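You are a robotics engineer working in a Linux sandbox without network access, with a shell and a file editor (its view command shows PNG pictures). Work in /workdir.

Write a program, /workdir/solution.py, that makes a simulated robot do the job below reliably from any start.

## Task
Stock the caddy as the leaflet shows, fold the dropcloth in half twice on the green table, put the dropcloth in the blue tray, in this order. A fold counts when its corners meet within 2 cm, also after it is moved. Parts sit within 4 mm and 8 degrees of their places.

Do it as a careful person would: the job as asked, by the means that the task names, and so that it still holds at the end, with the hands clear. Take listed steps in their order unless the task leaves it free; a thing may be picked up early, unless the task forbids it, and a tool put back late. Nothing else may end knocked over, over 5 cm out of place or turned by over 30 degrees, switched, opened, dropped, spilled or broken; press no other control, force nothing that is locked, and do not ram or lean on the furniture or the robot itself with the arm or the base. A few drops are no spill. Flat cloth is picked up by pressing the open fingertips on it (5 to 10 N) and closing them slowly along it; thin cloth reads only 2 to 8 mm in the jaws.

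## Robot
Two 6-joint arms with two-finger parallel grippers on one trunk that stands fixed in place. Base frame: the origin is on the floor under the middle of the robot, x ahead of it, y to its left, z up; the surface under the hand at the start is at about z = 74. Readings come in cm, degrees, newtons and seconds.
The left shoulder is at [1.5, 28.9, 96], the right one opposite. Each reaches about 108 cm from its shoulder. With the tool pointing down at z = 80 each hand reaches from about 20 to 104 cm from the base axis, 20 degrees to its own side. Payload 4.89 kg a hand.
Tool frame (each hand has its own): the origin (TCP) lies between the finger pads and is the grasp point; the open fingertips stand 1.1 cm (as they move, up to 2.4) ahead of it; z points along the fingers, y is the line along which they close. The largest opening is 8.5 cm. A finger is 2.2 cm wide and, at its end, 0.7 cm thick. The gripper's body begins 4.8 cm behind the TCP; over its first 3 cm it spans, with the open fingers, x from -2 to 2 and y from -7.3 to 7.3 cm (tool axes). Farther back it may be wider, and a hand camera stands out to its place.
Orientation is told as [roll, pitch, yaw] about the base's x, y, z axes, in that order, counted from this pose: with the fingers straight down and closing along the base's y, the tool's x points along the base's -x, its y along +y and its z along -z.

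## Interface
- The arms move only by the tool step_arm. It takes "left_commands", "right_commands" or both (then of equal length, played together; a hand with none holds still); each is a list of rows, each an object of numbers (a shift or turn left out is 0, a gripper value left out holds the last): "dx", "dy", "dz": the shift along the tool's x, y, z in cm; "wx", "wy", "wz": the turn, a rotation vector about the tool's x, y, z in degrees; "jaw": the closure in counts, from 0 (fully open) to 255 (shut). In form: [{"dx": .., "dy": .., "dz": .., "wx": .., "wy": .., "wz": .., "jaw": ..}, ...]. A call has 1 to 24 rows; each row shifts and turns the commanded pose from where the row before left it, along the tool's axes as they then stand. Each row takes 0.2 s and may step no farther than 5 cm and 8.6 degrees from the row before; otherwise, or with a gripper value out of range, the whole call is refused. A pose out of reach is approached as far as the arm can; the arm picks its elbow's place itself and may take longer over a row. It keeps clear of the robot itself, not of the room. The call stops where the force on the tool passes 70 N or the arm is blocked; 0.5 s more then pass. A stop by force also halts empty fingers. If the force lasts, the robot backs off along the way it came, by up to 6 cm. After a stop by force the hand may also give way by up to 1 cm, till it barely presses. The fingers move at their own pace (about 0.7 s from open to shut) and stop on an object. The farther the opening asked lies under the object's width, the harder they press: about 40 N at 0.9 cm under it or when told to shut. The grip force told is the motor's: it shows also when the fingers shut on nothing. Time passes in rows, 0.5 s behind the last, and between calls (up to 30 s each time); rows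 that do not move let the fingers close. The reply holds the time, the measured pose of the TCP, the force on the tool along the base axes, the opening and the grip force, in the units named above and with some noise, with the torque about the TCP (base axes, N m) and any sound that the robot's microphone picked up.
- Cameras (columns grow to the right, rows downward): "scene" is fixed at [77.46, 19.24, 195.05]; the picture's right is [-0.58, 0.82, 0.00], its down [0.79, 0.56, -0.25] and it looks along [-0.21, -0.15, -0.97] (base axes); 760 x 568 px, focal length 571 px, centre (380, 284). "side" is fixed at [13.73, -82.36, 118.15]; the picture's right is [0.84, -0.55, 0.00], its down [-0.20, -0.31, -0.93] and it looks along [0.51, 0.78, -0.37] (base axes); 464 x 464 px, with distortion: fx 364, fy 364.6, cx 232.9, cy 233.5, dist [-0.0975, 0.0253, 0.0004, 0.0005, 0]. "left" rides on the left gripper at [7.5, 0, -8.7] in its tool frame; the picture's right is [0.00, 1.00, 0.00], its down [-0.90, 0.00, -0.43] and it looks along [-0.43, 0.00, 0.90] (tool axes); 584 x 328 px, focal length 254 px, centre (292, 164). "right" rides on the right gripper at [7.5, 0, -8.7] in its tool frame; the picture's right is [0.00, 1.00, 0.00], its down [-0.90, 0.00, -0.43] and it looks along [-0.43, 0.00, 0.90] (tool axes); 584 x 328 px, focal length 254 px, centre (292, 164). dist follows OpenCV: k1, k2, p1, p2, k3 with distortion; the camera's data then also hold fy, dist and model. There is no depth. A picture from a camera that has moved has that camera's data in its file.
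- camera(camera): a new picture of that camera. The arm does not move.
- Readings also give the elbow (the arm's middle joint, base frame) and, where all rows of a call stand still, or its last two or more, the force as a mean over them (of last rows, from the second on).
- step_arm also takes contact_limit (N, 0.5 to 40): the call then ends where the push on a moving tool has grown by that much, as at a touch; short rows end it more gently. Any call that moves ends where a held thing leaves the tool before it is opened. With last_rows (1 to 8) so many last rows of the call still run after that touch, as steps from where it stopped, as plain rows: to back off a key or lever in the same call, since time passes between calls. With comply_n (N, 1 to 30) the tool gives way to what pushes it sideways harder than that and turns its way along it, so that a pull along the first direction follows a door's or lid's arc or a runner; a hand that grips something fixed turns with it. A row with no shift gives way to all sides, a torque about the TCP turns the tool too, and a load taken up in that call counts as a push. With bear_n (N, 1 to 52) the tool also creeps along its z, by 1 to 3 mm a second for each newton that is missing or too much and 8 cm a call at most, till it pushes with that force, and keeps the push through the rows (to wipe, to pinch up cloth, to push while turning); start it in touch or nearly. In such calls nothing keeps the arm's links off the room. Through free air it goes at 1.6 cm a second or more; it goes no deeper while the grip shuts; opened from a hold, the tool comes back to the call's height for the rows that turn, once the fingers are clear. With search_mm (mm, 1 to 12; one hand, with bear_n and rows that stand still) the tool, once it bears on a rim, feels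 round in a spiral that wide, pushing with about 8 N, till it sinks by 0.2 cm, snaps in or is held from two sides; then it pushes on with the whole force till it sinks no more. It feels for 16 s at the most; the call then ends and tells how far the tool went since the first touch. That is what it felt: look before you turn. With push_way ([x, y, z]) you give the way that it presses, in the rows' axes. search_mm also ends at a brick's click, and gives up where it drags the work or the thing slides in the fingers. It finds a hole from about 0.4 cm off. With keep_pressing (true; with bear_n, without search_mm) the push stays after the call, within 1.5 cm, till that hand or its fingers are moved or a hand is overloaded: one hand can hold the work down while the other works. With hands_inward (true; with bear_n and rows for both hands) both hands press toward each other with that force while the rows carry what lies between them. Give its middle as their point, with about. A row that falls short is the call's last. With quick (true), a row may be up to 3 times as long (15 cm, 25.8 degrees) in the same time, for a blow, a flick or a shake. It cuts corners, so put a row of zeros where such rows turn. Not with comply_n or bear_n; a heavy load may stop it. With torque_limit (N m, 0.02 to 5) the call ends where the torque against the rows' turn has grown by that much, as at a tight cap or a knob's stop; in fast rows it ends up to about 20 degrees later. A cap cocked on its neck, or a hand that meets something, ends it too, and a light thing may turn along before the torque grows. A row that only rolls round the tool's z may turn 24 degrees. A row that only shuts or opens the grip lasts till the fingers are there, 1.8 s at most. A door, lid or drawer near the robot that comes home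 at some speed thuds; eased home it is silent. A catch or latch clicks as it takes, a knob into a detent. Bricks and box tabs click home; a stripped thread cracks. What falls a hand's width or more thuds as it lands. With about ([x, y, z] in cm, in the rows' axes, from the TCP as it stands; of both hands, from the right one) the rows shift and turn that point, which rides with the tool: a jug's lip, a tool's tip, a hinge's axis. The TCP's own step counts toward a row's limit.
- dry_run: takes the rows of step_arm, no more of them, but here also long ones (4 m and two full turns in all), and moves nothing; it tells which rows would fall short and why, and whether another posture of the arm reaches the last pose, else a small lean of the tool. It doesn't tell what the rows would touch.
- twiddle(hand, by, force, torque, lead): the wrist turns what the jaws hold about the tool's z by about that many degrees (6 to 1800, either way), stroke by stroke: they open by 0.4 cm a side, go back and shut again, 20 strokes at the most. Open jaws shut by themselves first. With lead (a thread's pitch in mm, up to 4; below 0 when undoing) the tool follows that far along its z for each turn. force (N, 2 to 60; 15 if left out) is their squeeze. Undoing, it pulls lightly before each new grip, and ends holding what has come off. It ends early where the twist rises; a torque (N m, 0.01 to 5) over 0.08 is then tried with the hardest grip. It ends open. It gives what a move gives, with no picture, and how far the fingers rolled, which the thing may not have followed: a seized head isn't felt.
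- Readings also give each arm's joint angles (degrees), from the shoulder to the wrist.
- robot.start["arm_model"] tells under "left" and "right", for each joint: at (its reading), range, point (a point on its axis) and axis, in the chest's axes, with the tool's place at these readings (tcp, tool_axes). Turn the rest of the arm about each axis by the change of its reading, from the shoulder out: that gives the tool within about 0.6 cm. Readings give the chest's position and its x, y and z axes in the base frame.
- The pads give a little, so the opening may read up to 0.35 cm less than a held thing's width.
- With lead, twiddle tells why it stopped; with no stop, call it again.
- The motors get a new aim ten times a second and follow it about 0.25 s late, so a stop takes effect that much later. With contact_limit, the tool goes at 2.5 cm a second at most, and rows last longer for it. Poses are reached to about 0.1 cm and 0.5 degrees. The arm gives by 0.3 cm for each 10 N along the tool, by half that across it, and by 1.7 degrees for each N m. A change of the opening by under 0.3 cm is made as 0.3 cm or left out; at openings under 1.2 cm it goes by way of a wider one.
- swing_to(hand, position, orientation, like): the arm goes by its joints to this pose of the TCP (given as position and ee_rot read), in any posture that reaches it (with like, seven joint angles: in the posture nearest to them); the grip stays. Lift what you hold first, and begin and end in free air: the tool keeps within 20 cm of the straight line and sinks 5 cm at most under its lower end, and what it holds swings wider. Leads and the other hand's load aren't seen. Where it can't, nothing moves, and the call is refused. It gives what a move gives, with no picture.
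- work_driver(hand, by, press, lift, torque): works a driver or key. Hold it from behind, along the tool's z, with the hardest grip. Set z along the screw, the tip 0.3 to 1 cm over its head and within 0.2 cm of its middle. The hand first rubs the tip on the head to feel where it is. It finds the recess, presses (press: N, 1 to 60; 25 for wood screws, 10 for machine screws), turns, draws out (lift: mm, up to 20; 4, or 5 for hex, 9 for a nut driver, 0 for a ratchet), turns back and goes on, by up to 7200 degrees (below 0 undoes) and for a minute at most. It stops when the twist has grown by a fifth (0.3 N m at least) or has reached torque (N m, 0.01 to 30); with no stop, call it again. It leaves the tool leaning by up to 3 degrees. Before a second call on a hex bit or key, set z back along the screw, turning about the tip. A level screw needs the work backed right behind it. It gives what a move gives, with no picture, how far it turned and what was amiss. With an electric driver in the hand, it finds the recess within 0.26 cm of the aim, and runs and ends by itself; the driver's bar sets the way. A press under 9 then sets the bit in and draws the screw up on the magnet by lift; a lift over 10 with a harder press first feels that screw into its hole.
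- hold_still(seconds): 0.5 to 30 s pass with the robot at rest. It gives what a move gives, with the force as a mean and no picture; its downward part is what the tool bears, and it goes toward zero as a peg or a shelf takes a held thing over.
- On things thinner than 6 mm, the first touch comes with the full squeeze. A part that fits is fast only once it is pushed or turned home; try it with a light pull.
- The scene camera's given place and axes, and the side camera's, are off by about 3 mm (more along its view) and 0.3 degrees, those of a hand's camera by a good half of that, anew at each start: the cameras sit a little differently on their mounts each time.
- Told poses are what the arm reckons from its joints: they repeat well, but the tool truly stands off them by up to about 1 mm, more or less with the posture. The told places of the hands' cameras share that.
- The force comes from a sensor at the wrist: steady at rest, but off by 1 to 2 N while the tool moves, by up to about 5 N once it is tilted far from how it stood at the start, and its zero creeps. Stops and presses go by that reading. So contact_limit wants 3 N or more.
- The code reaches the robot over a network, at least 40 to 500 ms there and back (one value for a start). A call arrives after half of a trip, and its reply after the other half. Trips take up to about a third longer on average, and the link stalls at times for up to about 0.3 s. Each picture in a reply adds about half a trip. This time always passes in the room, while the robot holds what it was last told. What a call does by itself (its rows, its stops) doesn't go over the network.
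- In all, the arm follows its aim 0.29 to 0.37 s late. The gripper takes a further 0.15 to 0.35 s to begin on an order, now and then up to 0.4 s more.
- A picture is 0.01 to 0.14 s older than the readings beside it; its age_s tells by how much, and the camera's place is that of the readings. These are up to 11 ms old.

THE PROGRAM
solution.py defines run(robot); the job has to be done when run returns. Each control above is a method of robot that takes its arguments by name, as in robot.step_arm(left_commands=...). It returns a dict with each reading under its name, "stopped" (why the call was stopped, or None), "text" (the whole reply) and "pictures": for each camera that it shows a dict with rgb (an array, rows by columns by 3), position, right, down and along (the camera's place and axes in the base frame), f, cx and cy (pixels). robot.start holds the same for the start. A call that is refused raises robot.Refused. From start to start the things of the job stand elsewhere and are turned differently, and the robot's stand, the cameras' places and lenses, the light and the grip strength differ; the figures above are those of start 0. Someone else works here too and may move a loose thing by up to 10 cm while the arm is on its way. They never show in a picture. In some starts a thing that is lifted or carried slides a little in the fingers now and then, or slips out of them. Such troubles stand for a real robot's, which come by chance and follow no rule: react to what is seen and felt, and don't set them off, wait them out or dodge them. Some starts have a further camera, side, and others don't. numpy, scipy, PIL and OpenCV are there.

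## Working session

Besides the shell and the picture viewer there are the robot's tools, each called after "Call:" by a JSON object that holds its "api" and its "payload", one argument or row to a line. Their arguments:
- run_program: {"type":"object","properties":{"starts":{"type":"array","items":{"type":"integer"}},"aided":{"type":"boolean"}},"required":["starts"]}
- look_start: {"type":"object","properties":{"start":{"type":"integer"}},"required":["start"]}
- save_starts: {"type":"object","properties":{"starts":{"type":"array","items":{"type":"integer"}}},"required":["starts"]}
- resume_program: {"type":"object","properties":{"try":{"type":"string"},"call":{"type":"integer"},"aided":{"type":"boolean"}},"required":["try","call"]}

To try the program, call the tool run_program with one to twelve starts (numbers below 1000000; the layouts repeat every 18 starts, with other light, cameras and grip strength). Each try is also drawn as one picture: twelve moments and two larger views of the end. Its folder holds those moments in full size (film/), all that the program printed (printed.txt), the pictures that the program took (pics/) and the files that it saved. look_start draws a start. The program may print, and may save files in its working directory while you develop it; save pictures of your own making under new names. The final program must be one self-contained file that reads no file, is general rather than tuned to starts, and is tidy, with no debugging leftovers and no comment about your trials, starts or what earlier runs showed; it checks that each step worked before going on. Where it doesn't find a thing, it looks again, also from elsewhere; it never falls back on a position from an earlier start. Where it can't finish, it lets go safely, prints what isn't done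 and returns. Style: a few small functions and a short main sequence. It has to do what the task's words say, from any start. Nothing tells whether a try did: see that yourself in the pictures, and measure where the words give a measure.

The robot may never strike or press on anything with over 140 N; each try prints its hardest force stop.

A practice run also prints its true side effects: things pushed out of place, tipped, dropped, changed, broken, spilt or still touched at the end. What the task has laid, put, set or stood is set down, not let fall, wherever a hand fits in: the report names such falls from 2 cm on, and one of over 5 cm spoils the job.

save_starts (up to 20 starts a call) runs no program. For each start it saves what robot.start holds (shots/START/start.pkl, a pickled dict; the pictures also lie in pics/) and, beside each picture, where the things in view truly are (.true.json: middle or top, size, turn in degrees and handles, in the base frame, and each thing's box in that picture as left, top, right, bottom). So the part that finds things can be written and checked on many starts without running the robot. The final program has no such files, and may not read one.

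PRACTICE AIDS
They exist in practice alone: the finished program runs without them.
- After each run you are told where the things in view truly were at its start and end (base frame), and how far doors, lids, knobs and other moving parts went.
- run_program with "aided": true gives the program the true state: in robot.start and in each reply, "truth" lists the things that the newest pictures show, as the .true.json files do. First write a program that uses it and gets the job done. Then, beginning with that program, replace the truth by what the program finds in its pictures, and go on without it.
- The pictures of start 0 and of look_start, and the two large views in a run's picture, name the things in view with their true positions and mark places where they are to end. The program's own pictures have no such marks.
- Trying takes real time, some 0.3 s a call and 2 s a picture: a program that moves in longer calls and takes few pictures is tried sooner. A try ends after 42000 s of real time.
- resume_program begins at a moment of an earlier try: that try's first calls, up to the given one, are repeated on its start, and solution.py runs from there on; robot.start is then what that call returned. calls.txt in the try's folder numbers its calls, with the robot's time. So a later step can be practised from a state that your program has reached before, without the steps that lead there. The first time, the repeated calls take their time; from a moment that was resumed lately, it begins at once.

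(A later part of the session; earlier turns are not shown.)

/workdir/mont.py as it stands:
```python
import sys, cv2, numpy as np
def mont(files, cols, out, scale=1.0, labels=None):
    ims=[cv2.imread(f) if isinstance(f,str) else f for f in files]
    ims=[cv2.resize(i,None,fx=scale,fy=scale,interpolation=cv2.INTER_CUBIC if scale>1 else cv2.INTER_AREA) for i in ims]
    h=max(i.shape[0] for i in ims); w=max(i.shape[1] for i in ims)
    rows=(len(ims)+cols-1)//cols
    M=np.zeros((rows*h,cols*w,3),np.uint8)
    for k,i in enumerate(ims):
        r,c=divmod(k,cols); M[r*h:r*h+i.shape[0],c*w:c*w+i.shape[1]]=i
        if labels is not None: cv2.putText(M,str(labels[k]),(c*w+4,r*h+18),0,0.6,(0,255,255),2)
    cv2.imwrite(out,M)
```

```bash
cd /workdir; cat xc.py x2.py build.py fake.py t31.py t32.py t34.py
```

```text
KEYS=[[68.7, 32.1], [57.9, 36.1], [46.9, 33.7], [40.5, 24.3], [55.1, 27.3], [47.2, 24.0], [66.5, 20.8], [53.8, 24.7], [61.6, 25.0], [60.2, 24.1], [58.3, 16.8], [51.7, 30.9], [59.6, 11.7], [43.9, 8.2], [53.5, 22.3], [51.4, 10.1], [61.6, 23.8], [53.0, 20.1]]
def layout_of(arms):
    c=truth_cloth(arms); return int(norm(np.array(KEYS)-c[3][:2]).argmin())
def truth_cloth(arms):
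    T=arms.robot.start.get('truth',[])+arms.robot.camera(camera='scene')['truth']
    return [t for t in T if t['name']=='dropcloth'][0]['own_corners']
def begin(robot):
    if 'left_position' not in robot.start: robot.start=robot.hold_still(seconds=0.5)
    return Arms(robot)
def truth(arms,tag=''):
    for k in range(2):
        for t in getattr(arms,'truth',None) or []:
            if t['name']=='dropcloth':
                c=np.array(t['own_corners']); note('CLOTH',tag,c.tolist(),t['lies_open'],t['top_z'],'sides',norm(c-np.roll(c,-1,0)),'diag',norm(c[:2]-c[2:])); return c
        if not k: arms.truth=arms.robot.camera(camera='scene').get('truth')
def aided_bench(arms):
    T=arms.robot.start.get('truth',[])+arms.robot.camera(camera='scene')['truth']
    for t in T:
        if t['name']=='paint caddy': cx,cy=t['centre'][:2]; break
        if t['name']=='green table': cx,cy=vec(*t['top'][:2])-(21.5,43); break
    return Bench(vec(cx,cy,0),vec(cx-13.4,cy-19.9),vec(cx+35.8,cy+3),[])
def clear_parts(arms,bench):
    arms.move(LEFT, Pose(vec(45, 45, 108), tool_axes()))
    arms.view(RIGHT,vec(bench.caddy[:2]+(15,12),TABLE+42),0,10,1.5)
    shapes={'sanding':BLOCK,'painter':TAPE,'wall':BOTTLE,'mini':SLEEVE,'sage':POT,'brick':POT,'slate':POT,'trim':POT}
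    for _ in range(9):
        T=[t for t in arms.truth if t['name'].split()[0] in shapes and t['centre'][2]>74 and t['centre'][1]>bench.caddy[1]+6 and t['centre'][0]<bench.shelf[0]-1.5 and t['centre'][0]>bench.caddy[0]-10]
        if not T: break
        t=max(T,key=lambda t:t['centre'][1]); s=shapes[t['name'].split()[0]]
        p=vec(*t['centre'][:2],TABLE+s.height-s.depth+2.3)-((0,4.38,0) if s is TAPE else 0); A=tool_axes(wrap(t['yaw']+90,180) if s is BLOCK else 0)
        try:
            arms.move(RIGHT,Pose(vec(p[:2],92),A),Pose(p,A),width=s.width+2,step=(4.8,3)); arms.grip([RIGHT],s.width-0.8)
            arms.follow({RIGHT:[Pose(vec(p[:2],98),A),Pose(vec(bench.caddy[0]+12,bench.corner[1]-12,98),A)]},step=4.8); arms.grip([RIGHT],8)
        except Setback as e: note('clear',e); rise(arms,RIGHT)
        arms.view(RIGHT,vec(bench.caddy[:2]+(15,12),TABLE+42),0,10,1.5)
def tr(arms,tag=''):
    arms.truth=arms.robot.camera(camera='scene').get('truth'); return truth(arms,tag)
import traceback
def guarded(name,f,*a):
    try:
        r=f(*a); return True if r is None else r
    except Exception as e:
        note('EXC',name,traceback.format_exc()); _bi.print('EXC',name,str(e)[:70]); return None
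def score(arms,tag):
    c=truth(arms,tag)
    if c is None: return
    D=norm(c[:,None]-c); np.fill_diagonal(D,99); note('SCORE',tag,'pairs',D.min(1),'all',norm(c[:,None]-c).max()); _bi.print(tag,np.round(D.min(1).max(),1),np.round(norm(c[:,None]-c).max(),1))
    return norm(c[:,None]-c).max()
def run(robot):
    arms=begin(robot); k=layout_of(arms); i=[12,13,14,15,16,0,1,2,4,6,9,10,3,5,7,8,11,17].index(k)
    V.update(w1=(5.5,4.8,6.2)[i%3],w2=(5.5,6.5)[i//3%2],tilt=(45,30,45,15)[i%4],land=(1.8,2.8)[i//2%2],drag=(4,1)[i//6%2],flat_tilt=0)
    note('V',k,V)
    arms.move(LEFT, Pose(vec(45, 45, 108), tool_axes()))
    bench=guarded('study',study_bench,arms)
    if bench is None: return
    guarded('stock',stock_caddy,arms,bench); note('STOCKED',[p.seated for p in bench.parts])
    if not guarded('tray',find_tray,arms,bench): return
    if not guarded('fold1',fold_once,arms,bench): return
    V['pics']=1
    sheet=guarded('look',look_at_cloth,arms,bench); score(arms,'F1')
    d=guarded('fold2',fold_across,arms,bench,sheet)
    if d is None: guarded('put',put_down,arms,bench); return
    sheet=guarded('look',look_at_cloth,arms,bench); score(arms,'F2')
    variants=[(vec(0,1),-0.5),(vec(0,1),1.2),(d,-0.5),(vec(0,-1),1.2)]; variants=variants[i%4:]+variants[:i%4]
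    for j,(side,tail) in enumerate([variants[0],variants[1+i//4%3],variants[0]]):
        note('VARIANT',side,tail)
        if not guarded('carry',carry,arms,bench,sheet,side,tail,j==2): guarded('put',put_down,arms,bench)
        if j<2: sheet=guarded('look',look_at_cloth,arms,bench)
        else: guarded('end',look_down,arms,{LEFT:bench.tray.xy},35)
        score(arms,'C%d'%j)
import sys,glob,re
src=''.join(open(f).read() for f in sorted(glob.glob('/workdir/src/p*.py')))
if 'final' in sys.argv: src=re.sub(r'^ *note\(.*\n','',src,flags=re.M)
else:
    src+=open('/workdir/dev.py').read()
    for f in sys.argv[1:]: src+='\n'+open(f).read()
open('/workdir/solution.py','w').write(src); compile(src,'s','exec'); print(src.count('\n'),'lines')
exec(open('dv.py').read())
import sys
AM=pickle.load(open('shots/0/start.pkl','rb'))['arm_model']; LAY=pickle.load(open('layouts.pkl','rb'))
J=[0,1,3,4,5,6]
def rot(a,t):
    K=np.array([[0,-a[2],a[1]],[a[2],0,-a[0]],[-a[1],a[0],0]]); return np.eye(3)+np.sin(t)*K+(1-np.cos(t))*K@K
def fk(h,q):
    m=AM[h]; R=np.eye(3); p=np.zeros(3); ax=[]; pt=[]
    for k,j in enumerate(J):
        a=unit(np.array(m['axis'][j])); c=np.array(m['point'][j])+(0,0,96); ax.append(R@a); pt.append(R@c+p)
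        r=rot(a,np.radians(q[k]-m['at'][j])); p=p+R@(c-r@c); R=R@r
    return R@(np.array(m['tcp'])+(0,0,96))+p,R@np.array(m['tool_axes']).T,np.array(ax),np.array(pt)
def ik(h,q,pose):
    rg=np.array(AM[h]['range'])[J]
    for _ in range(12):
        p,R,ax,pt=fk(h,q); e=np.r_[pose.place-p,30*Rotation.from_matrix(pose.axes@R.T).as_rotvec()]
        if norm(e)<0.05: break
        Jc=np.r_[np.cross(ax,p-pt).T,30*ax.T]
        q=np.clip(q+np.degrees(np.linalg.solve(Jc.T@Jc+0.05*np.eye(6),Jc.T@e)).clip(-15,15),rg[:,0],rg[:,1])
    return q,norm(e)<0.3
def track(h,q,a,b):
    n=1+int(max(norm(b.place-a.place)/8,norm(turn_between(a.axes,b.axes))/15))
    for k in range(n):
        q,ok=ik(h,q,between(a,b,(k+1)/n))
        if not ok: return q,False
    return q,True
VERB=False
def truth(*a): return None
def note(*a):
    if isinstance(a[0],str) and a[0] in('PLAN',): print('  ',*[np.round(x,0) if isinstance(x,float) else x for x in a[1:]])
def step_pose(P,row): return compose(P,Pose(vec(*[row.get(n,0) for n in('dx','dy','dz')]),turn(vec(*[row.get(n,0) for n in('wx','wy','wz')]))))
class Fake:
    class Refused(Exception): pass
    def __init__(s):
        s.q={h:np.array(AM[h]['at'])[J] for h in HANDS}; s.P={h:Pose(*fk(h,s.q[h])[:2]) for h in HANDS}; s.w={LEFT:8.5,RIGHT:8.5}; s.start=s.read(); s.fails=[]; s.rows=0
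    def read(s):
        r={'stopped':None}
        for h,p in s.P.items():
            r[h+'_position']=p.place; r[h+'_ee_rot']=Rotation.from_matrix(p.axes@np.diag([-1.,1,-1])).as_euler('xyz',degrees=True); r[h+'_ft_force']=[0,0,max(0,33*(74-p.place[2]-p.axes[2,2]*fingertip(s.w[h])))]; r[h+'_grip_width']=max(s.w[h],0.3); r[h+'_grip_force']=30
        return r
    def dry_run(s,**k):
        for h in HANDS:
            P,q=s.P[h],s.q[h]; rows=k.get(h+'_commands',[])
            if len(rows)>24 or sum(norm(vec(r['dx'],r['dy'],r['dz'])) for r in rows)>400: print('REFUSED'); raise s.Refused()
            for i,row in enumerate(rows):
                N=step_pose(P,row); q,ok=track(h,q,P,N); P=N
                if not ok: s.fails.append((h[0],i,np.round(N.place).tolist(),np.round(q).tolist())); return {'text':'short'}
        return {'text':'ok'}
    def camera(s,camera): return {'pictures':{camera:S0['pic']}}
    def step_arm(s,**k):
        for h in HANDS:
            for row in k.get(h+'_commands',[]):
                N=step_pose(s.P[h],row); s.q[h],ok=ik(h,s.q[h],N); s.P[h]=N
                if 'jaw' in row: s.w[h]=8.52-0.0334*row['jaw']
            assert len(k.get(h+'_commands',[]))<=24
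        s.rows+=max(len(k.get(h+'_commands',[])) for h in HANDS)+3
        r=s.read()
        if VERB: print('   ',*[(np.round(spread_out(s.P[h],vec(0,0,fingertip(s.w[h])))-(0,0,74),1).tolist(),np.round(r[h+'_ee_rot']).astype(int).tolist()) for h in HANDS if h+'_commands' in k],round(s.w[LEFT],1),*[x for x in k if 'comm' not in x])
        return r
S0=snaps(25,'',run='011')[0]
def poly(*c):
    c=[vec(*p) for p in c]; o=np.concatenate([np.linspace(a,b,int(norm(a-b)/0.2),endpoint=False) for a,b in zip(c,c[1:]+c[:1])])
    return Sheet(o,abs(cv2.contourArea(o.astype(np.float32))),o.mean(0),find_tips(o),True)
def rect(mid,lx,ly,yaw=0): return poly(*[placed(vec(i*lx/2,j*ly/2,0),mid,yaw)[:2] for i,j in((-1,-1),(1,-1),(1,1),(-1,1))])
def bench_of(k):
    c,T=LAY[k]; b=bench_at(*c[:2]); t=[t for t in T if 'tray' in t['name']][0]
    b.tray=Solid(vec(*t['top'][:2]),wrap(t['yaw']+90,180),vec(14.3,10.3),2,TABLE,TABLE+4)
    b.parts=leaflet_parts(np.random.rand(4,3))
    for p in b.parts: p.seated=True
    return b,np.array([t for t in T if t['name']=='dropcloth'][0]['own_corners'])[:,:2]
exec(open('fake.py').read())
VERB='v' in sys.argv
def attempt(name,f,*a):
    R.fails.clear(); n=R.rows
    try: r=f(*a); print(name,'ok',len(R.fails),'time',round((R.rows-n)*0.2)); return r
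    except Setback as e: print(name,'FAILED',e,len(R.fails),R.fails[:3]); raise
for k in [int(a) for a in sys.argv[1:] if a.isdigit()]:
  try:
    b,c=bench_of(k); R=Fake(); arms=Arms(R); print('LAYOUT',k,b.caddy[:2],'lane',lane(b)-b.caddy[1]); 
    look_down(arms,{h:vec(b.caddy[0]+8,lane(b)+SIDE[h]*15) for h in HANDS},50)
    sh=Sheet(None,0,0,[Tip(c[i],unit(c.mean(0)-c[i]),1,0.3) for i in(3,1)],True)
    park(arms,b,RIGHT); tail=attempt('trail',handle,arms,b,trailing_plans(b,sh))[3]
    look_down(arms,{RIGHT:tail},42); hx=fingertips_of(arms,LEFT)[0]
    attempt('stretch',handle,arms,b,stretching_plans(arms,b,[Tip(tail-unit(hx-tail)*4,unit(hx-tail),1,0.3)]))
    let_go_of_cloth(arms,[LEFT]); hx=fingertips_of(arms,RIGHT)[0]; look_down(arms,{LEFT:hx+(-24,18)},42)
    p=attempt('spread',handle,arms,b,spreading_plans(arms,b,[Tip(hx+(-26,17),toward(10),1,0.3)])); d,end=p[3:5]; let_go_of_cloth(arms,HANDS)
    look_down(arms,{h:vec(b.caddy[0]+8,lane(b)+SIDE[h]*15) for h in HANDS},50)
    ends=first_fold_line(rect(end-d*(23-p[5]),46,35,heading(d)),d); print(ends)
    attempt('fold1',fold_lengthwise,arms,b,ends)
    look_down(arms,{h:vec(b.caddy[0]+8,lane(b)+SIDE[h]*15) for h in HANDS},50)
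    attempt('fold2',fold_across,arms,b,rect(vec(np.clip(52,b.caddy[0]+7,b.caddy[0]+13),b.caddy[1]+37),35,25))
    for side,tail in(((0,1),-0.5),((0,1),1.2),((1,0),-0.5),((0,-1),1.2)):
        look_down(arms,{h:vec(b.caddy[0]+8,lane(b)+SIDE[h]*15) for h in HANDS},50)
        attempt('carry',carry,arms,b,rect(vec(np.clip(50,b.caddy[0]+5,b.caddy[0]+12),lane(b)+3),17.5,25),vec(*side),tail,True)
  except Setback: pass
exec(open('dv.py').read())
import sys,re
LAY=pickle.load(open('layouts.pkl','rb'))
def states(s,run):
    b=bench_at(*LAY[s%18][0][:2]); out=[]; cur=[]
    log=open(f'runs/{run}_start{s}/log.txt').read().split('\n')
    files={int(re.search(r'snap(\d+)',f).group(1)):f for f in glob.glob(f'runs/{run}_start{s}/snap*.pkl')}
    for l in log:
        if l.startswith('  snap') and 'look_down' in l: cur.append(int(l.split()[1]))
        elif l.startswith('tray'): cur=[]
        elif l.startswith('sheet'): out.append([cur,[],'']); cur=[]
        elif l.startswith('PLAN') and out:
            out[-1][1]=[vec(*map(float,m.split())) for m in re.findall(r'\[([^\]]*)\]',l[:l.index(')')])]; out[-1][2]=l.split()[1][:7]
    return b,[([pickle.load(open(files[k],'rb')) for k in ks],m,n) for ks,m,n in out]
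if __name__=='__main__':
    rows=[]; lo,hi=map(int,sys.argv[2].split('-')); cell=float(sys.argv[3])
    for s in map(int,sys.argv[4:]):
        b,St=states(s,sys.argv[1]); ims=[]
        for ds,marks,name in St[lo:hi]:
            pics=[P(d) for d in ds]; sh=see_cloth(pics,b); c=[t for d in ds for t in thing(d,'dropcloth')]
            ims.append(show_sheet(pics,b,sh,c[0]['own_corners'] if c else None,half=(30,32),cell=cell,marks=marks)); cv2.putText(ims[-1],f'{s} {name}',(4,30),0,0.45,(255,255,255))
        ims+=[ims[0]*0]*(hi-lo-len(ims)); rows.append(np.hstack(ims))
    cv2.imwrite('v/a.png',np.vstack(rows))
exec(open('dv.py').read())
import sys,re
ims=[]
for a in sys.argv[3:]:
    s,ns=a.split(':')
    for n in ns.split(','):
        f=glob.glob(f'runs/{sys.argv[1]}_start{s}/snap{int(n):03d}*.pkl')[0]; d=pickle.load(open(f,'rb')); im=bgr(d); p=P(d)
        im=cv2.resize(im[:,92:492],None,fx=1.1,fy=1.1,interpolation=cv2.INTER_CUBIC)
        for t in thing(d,'dropcloth'):
            for q in t['own_corners']:
                u,v=p.pixels(np.array([q]))[0]; cv2.circle(im,(int((u-92)*1.1),int(v*1.1)),4,(255,0,255),1)
        cv2.putText(im,'%s %s %s %s w%.2f'%(s,n,d['tag'],d['hand'][0],d['w']),(4,14),0,0.5,(255,255,255)); ims.append(im)
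n=int(sys.argv[2])
while len(ims)%n: ims.append(ims[0]*0)
cv2.imwrite('v/a.png',np.vstack([np.hstack(ims[i:i+n]) for i in range(0,len(ims),n)]))
```

```bash
cd /workdir; cat src/p2_vision.py src/p3_parts.py
```

```text
# ---------------------------------------------------------------- pictures

PRIOR_WEIGHT = 2.0


class Picture:
    """A picture from a hand's camera, with the fingers masked out."""

    def __init__(self, data, tool, width):
        self.rgb = np.asarray(data["rgb"], np.float32)
        self.tool = tool
        self.told = Pose(vec(*data["position"]), np.array([data[k] for k in ("right", "down", "along")]).T)
        self.focal, self.centre = data["f"], vec(data["cx"], data["cy"])
        self.correct(np.zeros(6))
        self.free = np.ones(self.rgb.shape[:2], np.uint8)
        for finger in spread_out(tool, finger_sections(width)):
            for pair in zip(finger, finger[1:]):
                self.hide(np.concatenate(pair))
        self.free = cv2.erode(self.free, np.ones((11, 11), np.uint8))

    def hide(self, corners):
        """Mask out a convex body."""
        cv2.fillConvexPoly(self.free, cv2.convexHull(self.pixels(corners).clip(-2e4, 2e4).astype(np.int32)), 0)

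    def correct(self, error):
        """Allow for the camera's shift and turn on its mount."""
        self.eye = self.told.place + self.told.axes @ error[:3]
        self.axes = self.told.axes @ turn(error[3:])
        return self

    def pixels(self, points):
        local = (points - self.eye) @ self.axes
        return self.centre + self.focal * local[..., :2] / np.maximum(local[..., 2:], 0.1)

    def shows(self, points, solids=()):
        """Which points are in the picture and hidden neither by the fingers nor by the solids."""
        seen = sample(self.free, self.pixels(points), cv2.BORDER_CONSTANT) > 0
        if solids:
            sight = points[:, None] + unit(self.eye - points)[:, None] * np.arange(0.6, 16, 0.4)[:, None]
            seen &= gap(sight, solids).min(1) > 0.15
        return seen

    def colours(self, points):
        return sample(self.rgb, self.pixels(points))


def sample(image, pixels, border=cv2.BORDER_REPLICATE):
    grid = (pixels - 0.5).reshape(len(pixels), -1, 2).astype(np.float32)
    values = cv2.remap(image, grid, None, cv2.INTER_LINEAR, borderMode=border)
    return values.reshape(pixels.shape[:-1] + image.shape[2:])


def level_grid(centre, half, z, cell):
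    """Points of a level grid; its rows run along x and its columns along y."""
    x, y = (c + np.arange(-h, h + cell / 2, cell) for c, h in zip(centre, half))
    return np.stack(np.meshgrid(x, y, [z], indexing="ij"), -1)[:, :, 0]


def edge_directions(picture, grid):
    """The doubled direction of the colour edges on a grid, as complex numbers no longer than 1."""
    image = np.log(cv2.GaussianBlur(picture.rgb, (0, 0), 0.8) + 12)
    view = sample(image, picture.pixels(grid))
    slope = np.gradient(view, axis=0) + 1j * np.gradient(view, axis=1)
    energy = (np.abs(slope) ** 2).sum(-1)
    seen = picture.shows(grid)
    noise = 12 * np.median(energy[seen]) if seen.any() else 1
    return seen * (slope ** 2).sum(-1) / (energy + noise + 1e-9), seen.astype(np.float32)


def match_level(pictures, grid, outline, yaws):
    """For each yaw and grid point: how many pieces of a level outline lie on edges, and how many are seen."""
    cell = grid[1, 0, 0] - grid[0, 0, 0]
    field, cover = map(sum, zip(*(edge_directions(picture, grid) for picture in pictures)))
    size = int(norm(outline[..., :2]).max() / cell) + 1
    sums = []
    for yaw in yaws:
        edges = placed(outline, (0, 0), yaw)
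        along = unit(edges[:, 1] - edges[:, 0]) @ (1, 1j, 0)
        kernel = np.zeros((2 * size + 1,) * 2, complex)
        kernel[tuple(np.round(edges[:, 0, :2].T / cell).astype(int) + size)] = -along ** 2
        sums.append((correlate(field.real, kernel.real) + correlate(field.imag, kernel.imag),
                     np.maximum(correlate(cover, np.abs(kernel)), 0.7 * np.abs(kernel).sum())))
    return np.array(sums)


def correlate(image, kernel):
    return cv2.filter2D(image.astype(np.float32), -1, kernel.astype(np.float32), borderType=cv2.BORDER_CONSTANT)


def best_matches(pictures, centre, half, cell, outline, yaws=(0,), count=1):
    """The best separate places in a region for an outline made of level edges, as (score, xy, yaw)."""
    grid = level_grid(centre, np.add(half, norm(outline[..., :2]).max()), 0, cell)
    levels = np.round(outline[:, 0, 2] * 2)
    sums = sum(match_level(pictures, grid + vec(0, 0, part[:, 0, 2].mean()), part, yaws)
               for part in (outline[levels == level] for level in set(levels)))
    scores = sums[:, 0] / sums[:, 1]
    score = np.where((np.abs(grid[..., :2] - centre) <= half).all(-1), scores.max(0), -1)
    matches = []
    for _ in range(count):
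        peak = np.unravel_index(score.argmax(), score.shape)
        matches.append((score[peak], grid[peak][:2], yaws[scores.argmax(0)[peak]]))
        score[norm(grid - grid[peak]) < 1.5] = -1
    return matches


def nearest_edges(picture, edges, reach):
    """For each edge piece: the colour edge across it in the picture, its normal and its weight."""
    pixels = picture.pixels(edges)
    along = unit(pixels[:, 1] - pixels[:, 0])
    normal = along @ [[0, 1], [-1, 0]]
    steps = np.arange(-reach - 1.5, reach + 1.6, 0.5)
    strip = normal[:, None, None] * steps[:, None, None] + along[:, None, None] * vec(-2, -1, 0, 1, 2)[:, None]
    profile = sample(picture.rgb, pixels[:, :1, None] + strip).mean(2)
    slope, steps = norm(profile[:, 4:] - profile[:, :-4]), steps[2:-2]
    before, middle, after = slope[:, :-2], slope[:, 1:-1], slope[:, 2:]
    peaks = middle * (middle >= np.maximum(before, after)) * np.exp(-(steps[1:-1] / reach) ** 2)
    best = np.arange(len(edges)), peaks.argmax(1)
    offset = steps[1:-1][best[1]] + 0.25 * ((after - before) / (2 * middle - before - after + 1e-6))[best].clip(-1, 1)
    weight = (peaks[best] > 0) * middle[best] ** 2 / (middle[best] ** 2 + 8 ** 2)
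    return pixels[:, 0] + normal * offset[:, None], normal, weight


def fit_edges(model, guess, spread, solids=(), reaches=(5, 3, 2)):
    """Fit the numbers of model(numbers) -> [(picture, edge pieces)] to the pictures' edges.

    Returns the numbers and the share of the visible edge pieces that agree with them.
    """
    numbers = np.array(guess, float)

    def misfits(trial):
        return np.concatenate([((picture.pixels(edges[seen, 0]) - target) * normal).sum(1)
                               for (picture, edges), (seen, target, normal, _) in zip(model(trial), found)])

    for reach in reaches:
        found = []
        for picture, edges in model(numbers):
            seen = picture.shows(edges[:, 0], solids)
            found.append((seen, *(values[seen] for values in nearest_edges(picture, edges, reach))))
        weight = np.concatenate([entry[3] for entry in found])
        if len(weight) < 15:
            return numbers, 0.0
        for _ in range(4):
            misfit = misfits(numbers)
            slopes = np.transpose([(misfits(numbers + step) - misfit) * 100 for step in np.diag(spread) / 100])
            trust = weight / (1 + (misfit * 4 / reach) ** 2)
            curvature = slopes.T * trust @ slopes + np.eye(len(numbers)) * PRIOR_WEIGHT
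            pull = slopes.T * trust @ misfit + (numbers - guess) / spread * PRIOR_WEIGHT
            numbers = numbers - np.linalg.solve(curvature, pull) * spread
    return numbers, float(np.mean(weight * (np.abs(misfits(numbers)) < 1.2)))


# ---------------------------------------------------------------- the caddy and its parts

Shape = namedtuple("Shape", "half radius height top spots tolerance width depth")

POT = Shape((0, 0), 2.17, 5.8, np.concatenate([ring(1.81, 5.84), ring(2.19, 5.78)]), ring(1.2, 5.8),
            (0.22, 0.22, 2.5), 4.48, 2.2)
SLEEVE = Shape((0, 0), 1.745, 10, np.concatenate([ring(1.74, 10), ring(0.44, 9.83, count=12)]), ring(1.1, 10),
               (0.32, 0.4, 2.5), 3.5, 3.6)
BOTTLE = Shape((0, 0), 1.78, 10, ring(1.055, 10), ring(0.6, 10), (0.4, 0.8, 9), 3.5, 4.8)
TAPE = Shape((0, 0), 5.0, 3.6, np.concatenate([ring(5, 3.6, count=72), ring(3.8, 3.6)]), ring(4.45, 3.6),
             (0.25, 0.25, 2.5), 1.24, 1.7)
BLOCK = Shape((4.62, 1.24), 0, 6.6, frame(4.62, 1.24, 6.56), frame(3.5, 0.6, 6.6), (0.1, 0.12, 1.2), 2.5, 3.0)

WELL_X, WELLS_Y = -4.6, (9.6, 3.2, -3.2, -9.6)
HUB, SLOT, PEGS = (4.0, 0.0), (3.8, -10.0), ((6.8, 9.81), (1.0, 9.81))
CADDY_FLOOR, CADDY_TOP = TABLE + 0.9, TABLE + 3.0
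SHELF_TOP = TABLE + 10.0
GOOD_FIT, FAIR_FIT = 0.8, 0.52
STANDING = (1, 1, 0.01, 0.03, 0.03, 5)
CADDY_FRONT = np.concatenate([frame(0.81, 2.6, CADDY_TOP, -8.13, y) for y in WELLS_Y]
                             + [ring(2.3, CADDY_TOP, WELL_X, y, 32) for y in WELLS_Y]
                             + [frame(3.8, 13.02, CADDY_TOP, -5.41)])
CADDY_EDGES = np.concatenate([CADDY_FRONT, ring(3.62, TABLE + 2.35, *HUB), ring(1.95, TABLE + 2.35, *HUB, 32),
                              line((9.2, -7, CADDY_FLOOR), (9.2, 13, CADDY_FLOOR)),
                              line((-1, 13, CADDY_FLOOR), (9.2, 13, CADDY_FLOOR))])


def tint(colour):
    """Redness, blueness and brightness of a colour, on a log scale."""
    red, green, blue = np.log(np.moveaxis(colour, -1, 0) + 4)
    return np.stack([red - green, blue - green, (red + green + blue) / 3], -1)


def patch_tints(picture, caddy):
    """The tints of the colour patches in front of the wells."""
    spots = [placed(frame(0.4, 2, CADDY_TOP, -8.13, y)[:, 0], caddy[:2], caddy[2]) for y in WELLS_Y]
    return tint(np.array([np.median(picture.colours(points), axis=0) for points in spots]))


def outline(shape, eye):
    """The edges of a part that can be seen from eye, all in the part's own frame."""
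    body = 7.6 if shape is BOTTLE else 4.2 if shape is POT else shape.height
    if shape is BLOCK:
        foot = frame(*shape.half, 0.05)
        corners = [vec(4.6, 1.16) * sign for sign in product((-1, 1), repeat=2)]
        corners = [corner for corner in corners if ((eye[:2] - corner) * corner > 0).any()]
    else:
        foot = ring(shape.radius, 0.05, count=72)
        aside = np.degrees(np.arccos(min(1, shape.radius / norm(eye[:2]))))
        corners = [shape.radius * toward(heading(eye) + side * aside) for side in (-1, 1) if aside]
    outward = (foot[:, 1] - foot[:, 0])[:, [1, 0]] * (1, -1)
    foot = foot[(outward * (eye - foot[:, 0])[:, :2]).sum(1) > 0]
    return np.concatenate([shape.top, foot] + [line((*c, 0), (*c, body)) for c in corners])


def fit_part(pictures, shape, pose, spread, solids=()):
    """Refine a part's pose (the middle of its foot, and its axes); returns it with the fit's quality.

    The spread allows for shifts and turns along the tool's axes and for a squeeze between its fingers.
    """
    outlines = [outline(shape, (picture.eye - pose.place) @ pose.axes) for picture in pictures]
    tcp, (_, across, _) = pictures[0].tool.place, pictures[0].tool.axes.T
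    axes = pictures[0].tool.axes if len(spread) > 6 else np.eye(3)
    pivot = tcp if len(spread) > 6 else pose.place

    def moved(numbers):
        rotation = turn(axes @ numbers[3:6])
        return Pose(pivot + axes @ numbers[:3] + rotation @ (pose.place - pivot), rotation @ pose.axes)

    def model(numbers):
        trial = moved(numbers)
        shapes = [spread_out(trial, edges) for edges in outlines]
        return [(picture, edges - numbers[6:].sum() * ((edges - tcp) @ across)[..., None] * across)
                for picture, edges in zip(pictures, shapes)]

    guess = vec(np.zeros(6), spread[6:])
    numbers, quality = fit_edges(model, guess, vec(*spread), solids, (7, 5, 3, 2))
    return moved(numbers), quality


def best_fit(pictures, shape, poses, spread, solids=()):
    """Fit a part from the first guess and, unless that fit is clearly good, from all the others too."""
    best = fit_part(pictures, shape, poses[0], spread, solids)
    if best[1] > GOOD_FIT:
        return best
    other = max((fit_part(pictures, shape, pose, spread, solids) for pose in poses[1:]), key=lambda fit: fit[1])
    return other if other[1] > best[1] + 0.04 else best


def has_colour(pictures, part, pose):
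    """Whether the top of a thing at this pose has the part's colour rather than that of one like it."""
    spots = spread_out(pose, part.shape.spots[:, 0])
    colours = np.concatenate([picture.colours(spots)[picture.shows(spots)] for picture in pictures])
    if len(colours) < 8:
        return False
    misses = norm((tint(np.median(colours, axis=0)) - [part.tint, *part.rivals]) / part.shape.tolerance)
    return misses[0] < 1 and misses[0] == misses.min()


def find_standing(pictures, part, centre, half, cell):
    """Poses at which such a part stands upright in a region, the best first."""
    shape, found = part.shape, []
    yaws = range(-90, 90, 4) if shape is BLOCK else (0,)
    for score, xy, yaw in best_matches(pictures, centre, half, cell, shape.top + (0, 0, TABLE), yaws, 70):
        poses = [Pose(vec(xy + shift, TABLE), spin(yaw)) for shift in around(0.45)]
        if score > 0.2 and len(found) < 12 and has_colour(pictures, part, poses[0]):
            pose, quality = best_fit(pictures, shape, poses, STANDING)
            found.append((score + quality, Pose(vec(pose.place[:2], TABLE), spin(heading(pose.axes[:, 0])))))
    note("found", part.name, [(round(score, 2), pose.place[:2]) for score, pose in found[:3]])
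    return [pose for score, pose in sorted(found, key=lambda entry: -entry[0]) if score > 1]


def around(distance):
    return [vec(0, 0)] + [distance * toward(angle) for angle in (0, 180, 90, 270, 45, 225, 135, 315)]


def find_in_hand(picture, shape, held):
    """A held part's pose in the tool frame, starting from its last known one, and the fit's quality."""
    tool = picture.tool
    guesses = [Pose(turn([0, lean, 0]) @ held.place + (shift, 0, slide), turn([0, lean, 0]) @ held.axes)
               for lean, shift in ((0, 0), (0, -0.5), (0, 0.5), (-8, 0), (8, 0), (-16, 0), (16, 0))
               for slide in (0, 0.5, 1, 1.5, 2, 2.5)]
    spread = (0.2, 0.05, 0.15, 0.3, 1, 2 if shape is TAPE else 0.3, 0.06 if shape is TAPE else 1e-4)
    pose, quality = best_fit([picture], shape, [compose(tool, guess) for guess in guesses], spread)
    return relative(tool, pose), quality


def find_caddy(pictures, centre, half):
    """The caddy's x, y and yaw in a region, or None."""
    score, xy, yaw = best_matches(pictures, centre, half, 0.2, CADDY_FRONT, range(-45, 46, 3))[0]
    caddy, quality = fit_caddy(pictures, vec(xy, yaw))
    note("caddy found", score, caddy, quality)
    return caddy if quality > 0.6 else None


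def fit_caddy(pictures, caddy, solids=()):
    def model(numbers):
        return [(picture, placed(CADDY_EDGES, numbers[:2], numbers[2])) for picture in pictures]

    return fit_edges(model, caddy, vec(1, 1, 3), solids, (7, 5, 3, 2))


def calibrate(pictures, caddy):
    """The caddy's pose and how the camera sits on its mount, from views of the caddy from several sides."""
    def model(numbers):
        return [(picture.correct(numbers[3:]), placed(CADDY_EDGES, numbers[:2], numbers[2])) for picture in pictures]

    spread = vec(1, 1, 3, 0.2, 0.2, 0.2, 0.3, 0.3, 0.3)
    numbers, quality = fit_edges(model, vec(caddy, np.zeros(6)), spread, (), (7, 5, 3, 2))
    note("calibrated", numbers, quality)
    if quality < 0.65:
        raise Setback("the views of the caddy do not agree")
    return numbers[:3], numbers[3:]


def find_furniture(pictures, caddy):
    """The table's near right corner and the middle of the leaflet shelf's front edge."""
    corner = np.concatenate([line((0, 0, TABLE), (0, 50, TABLE)), line((0, 0, TABLE), (35, 0, TABLE))])
    table = best_matches(pictures, caddy[:2] + (-19, -24), (9, 11), 0.25, corner)[0][1]
    grid = level_grid(table + (48, 23), (8, 14), SHELF_TOP - 1.8, 0.2)
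    brightness = np.ma.masked_array([tint(picture.colours(grid))[..., 2] for picture in pictures],
                                    [~picture.shows(grid) for picture in pictures])
    out_of_shade = np.ma.median(brightness[:, 4:] - brightness[:, :-4], axis=(0, 2))
    front = grid[out_of_shade.argmax(), 0, 0]
    ends = np.concatenate([line((0, 22.4, SHELF_TOP), (3.5, 22.4, SHELF_TOP), 0.2),
                           line((0, -22.4, SHELF_TOP), (2, -22.4, SHELF_TOP), 0.2),
                           line((0, 20.4, SHELF_TOP), (0, 22.4, SHELF_TOP), 0.2)])
    return table, best_matches(pictures, vec(front, table[1] + 23), (0.08, 10), 0.15, ends)[0][1]
```

```bash
cd /workdir; cat dv.py dev.py ds.py; ls runs/016_start81 | head -8; grep -n -E "PLAN|PINCH|SCORE|RELEASE|hem|rectangle|^V" runs/016_start81/log.txt | cut -c1-260; python3 t32.py 016 0-7 0.22 81 82 76
```

```text
import glob
def note(*a): pass
for f in sorted(glob.glob('/workdir/src/p[1-8]*.py')): exec(compile(open(f).read(),f,'exec'))
from ds import *
from mont import mont
import time
np.set_printoptions(precision=2,suppress=True,linewidth=200)
def P(d,err=None): return Picture(d['pic'],Pose(*d['tcp']),d['w']).correct(d.get('err',np.zeros(6)) if err is None else err)
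def draw(pic,edges,solids=(),gain=1,s=2,col=(0,0,255),im=None):
    if im is None: im=cv2.resize((np.clip(pic.rgb[:,:,::-1]*gain/255,0,1)**0.7*255).astype(np.uint8),None,fx=s,fy=s,interpolation=cv2.INTER_CUBIC)
    for u,v in pic.pixels(edges[pic.shows(edges[:,0],solids),0]): cv2.circle(im,(int(u*s*16-8),int(v*s*16-8)),10,col,-1,cv2.LINE_AA,4)
    return im
def bench_at(cx,cy): return Bench(vec(cx,cy,0),vec(cx-13.4,cy-19.9),vec(cx+35.8,cy+3),[])
def show_sheet(pics,bench,sheet=None,c=None,half=(30,36),cell=0.15,marks=()):
    grid=level_grid(bench.corner+(30,62),half,TABLE+0.2,cell)
    acc=np.zeros(grid.shape); n=np.zeros(grid.shape[:2])
    for p in pics:
        s=p.shows(grid); acc+=p.colours(grid)*s[...,None]; n+=s
    im=np.ascontiguousarray((acc/np.maximum(n,1)[...,None]).astype(np.uint8)[:,:,::-1])
    px=lambda xy:tuple(int(v) for v in ((xy[:2]-grid[0,0,:2])/cell)[::-1])
    if sheet:
        for q in sheet.outline[::3]: cv2.circle(im,px(q),0,(0,0,255))
        for t in sheet.tips: cv2.line(im,px(t.xy),px(t.xy+3*t.inward),(255,0,0),1); cv2.putText(im,'%d'%(t.quality*100),px(t.xy-2*t.inward),0,0.4,(0,255,255))
        cv2.putText(im,'%d %s'%(sheet.area,sheet.whole),(4,14),0,0.45,(255,255,255))
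    if c is not None:
        for k,q in enumerate(c): cv2.circle(im,px(vec(*q)),3,(255,0,255),1)
    for q in marks: cv2.circle(im,px(vec(*q)),6,(0,255,0),2)
    return im

# dev hooks
import pickle as _pk, time as _tm, sys as _sys, builtins as _bi
np.set_printoptions(precision=2,suppress=True,linewidth=200)
_LOG=open('log.txt','w',buffering=1); _T0=_tm.time(); _N=[0]
def _f(x):
    if isinstance(x,(float,np.floating)): return f'{x:.2f}'
    if isinstance(x,(list,tuple)): return '('+' '.join(map(_f,x))+')'
    return str(x)
def _who():
    f=_sys._getframe(2); n=[]
    while f and len(n)<2:
        c=f.f_code.co_name
        if c not in('send','follow','go','move','feel','grip','look','view','_look','<listcomp>','rise'): n.append(c)
        f=f.f_back
    return n[0]
def note(*a):
    if isinstance(a[0],dict) and 'stopped' in a[0]:
        r=a[0]
        for h in a[1]: _bi.print('  >',_who(),h[0],len(a[1][h]),r[h+'_position'],r[h+'_ee_rot'],'F',r[h+'_ft_force'],'w',r[h+'_grip_width'],r[h+'_grip_force'],'t',r['time_s'],round(_tm.time()-_T0),(r['stopped'] or '')[:110],file=_LOG)
    else: _bi.print(*map(_f,a),file=_LOG)
def print(*a): _bi.print(*a); note('PRINT',*a)
def _look(self,hand):
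    r=self.robot.camera(camera=hand); d=r['pictures'][hand]; _N[0]+=1; tag=_who(); self.truth=r.get('truth')
    _pk.dump(dict(pic=d,truth=r.get('truth'),tcp=tuple(self.pose(hand)),w=self.width(hand),tag=tag,hand=hand,err=self.camera_error[hand]),open(f'snap{_N[0]:03d}_{tag}.pkl','wb'))
    note('  snap',_N[0],tag,hand[0])
    return Picture(d,self.pose(hand),self.width(hand)).correct(self.camera_error[hand])
Arms.look=_look
_reaches=Arms.reaches
def _r(self,ways):
    ok=_reaches(self,ways)
    if not ok: note('  unreachable',[(h[0],[p.place for p in w]) for h,w in ways.items()])
    return ok
Arms.reaches=_r
import pickle,glob,numpy as np,cv2
def snaps(start,tag='',run='007'):
    out=[]
    for f in sorted(glob.glob(f'runs/{run}_start{start}/snap*_{tag}*.pkl')):
        d=pickle.load(open(f,'rb')); d['file']=f; p=d['pic']
        d['pic']={k:(np.array(v,float) if isinstance(v,(list,tuple)) else v) for k,v in p.items()}; out.append(d)
    return out
def bgr(d): return np.ascontiguousarray(d['pic']['rgb'][:,:,::-1])
def thing(d,n): return [t for t in d['truth'] if t['name'].startswith(n)]
calls.txt
film
film.png
log.txt
pics
printed.txt
snap001_study_bench.pkl
snap002_study_bench.pkl
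1:V 9 {'force1': 8, 'force2': 8, 'force3': 10, 'w1': 4.8, 'w2': 6.5, 'w3': 6.5, 'tilt': 45, 'flat_tilt': 0, 'land': 2.8, 'drag': 1, 'inset': 1.8}
236:PLAN trailing_plans ([55.64  1.36]) -69.95 0.00 ([54.46 -6.52]) ([86.97 20.07 91.47])
242:PINCH ((l [55.64  1.36] [-0.33  0.94] 0.29 38.80))
252:PLAN stretching_plans ([86.97 20.07] [64.26  4.84]) 56.16 31.19 () ([77.97 16.46 82.47] [ 77.97 -14.32  82.47])
258:PINCH ((r [64.26  4.84] [0.65 0.76] 0.35 4.40))
267:RELEASE ((l [77.97 16.46] 6.00 0.29))
274:PLAN spreading_plans ([53.74 -5.29] [ 77.97 -14.32]) -69.55 26.54 ([1. 0.] [86.97  6.07] 0 0) ([86.97 19.14 79.27] [86.97 -7.   79.27])
281:PINCH ((l [53.74 -5.29] [0.99 0.12] 0.23 39.00))
290:RELEASE ((l [86.97 19.14] 2.80 0.23) (r [86.97 -7.  ] 2.80 0.35))
309:hem ([45.68 23.61] [ 46.09 -11.78] [1.   0.01] 2 44.50) ([44.49 -0.97] [41.79  1.07])
310:PLAN folding_plans ([70.71 21.26] [71.06 -9.34]) -90.66 30.61 ([0. 1.] [55.97  9.17] 45) ([71.07 10.92 78.55] [40.86 10.92 78.55])
325:PINCH ((l [70.71 21.26] [1.   0.01] 0.23 39.30) (r [71.06 -9.34] [1.   0.01] 0.23 38.70))
336:RELEASE ((l [71.07  9.17] 2.80 0.23) (r [40.86  9.17] 2.80 0.23))
360:SCORE F1 pairs [1.37 1.37 1.02 1.02] all 36.51
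361:rectangle [[ 37.69 -14.67]
365:PLAN folding_plans ([55.87  8.2 ] [ 55.83 -13.01]) 0.12 21.21 ([1. 0.] [59.47  4.5 ] 45) ([61.21 14.91 78.55] [61.21 -5.91 78.55])
380:PINCH ((l [55.87  8.2 ] [ 1. -0.] 0.41 38.90) (r [ 55.83 -13.01] [ 1. -0.] 1.19 34.90))
391:RELEASE ((l [59.47 14.91] 2.80 0.35) (r [59.47 -5.91] 2.80 1.19))
406:SCORE F2 pairs [4.63 7.36 7.93 4.63] all 10.87
407:VARIANT [1. 0.] -0.50
409:rectangle [[42.26 -6.63]
413:PLAN carrying_plans ([58.28  5.04]) 0 0.00 ([ 1.   -0.06] [59.09  2.3 ] 32) ([60.4   2.21 78.89])
420:PINCH ((l [58.28  5.04] [-1.    0.06] 0.29 38.70))
427:RELEASE ((l [59.09  2.3 ] 2.80 0.29))
439:SCORE C0 pairs [4.47 9.5  5.73 4.47] all 15.50
440:VARIANT [0. 1.] 1.20
442:rectangle [[42.56 -8.88]
446:PLAN carrying_plans ([52.66  9.23]) 0 0.00 ([-0.11 -0.99] [55.65 -0.34] 32) ([55.5  -1.64 78.89])
453:PINCH ((l [52.66  9.23] [-0.11 -0.99] 0.61 29.50))
460:RELEASE ((l [55.65 -0.34] 2.80 0.61))
472:SCORE C1 pairs [1.27 1.27 4.75 4.75] all 9.74
473:VARIANT [1. 0.] -0.50
475:rectangle [[44.44 -3.65]
481:PLAN carrying_plans ([60.52  3.38]) 127.76 0.00 ([-0.19  0.98] [56.14 43.67] 32) ([55.88 44.96 79.49])
487:PINCH ((l [60.52  3.38] [-0.89  0.45] 0.67 20.10))
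494:RELEASE ((l [56.14 43.67] 3.40 0.64))
502:SCORE C2 pairs [2.91 5.   3.77 2.91] all 7.34
```

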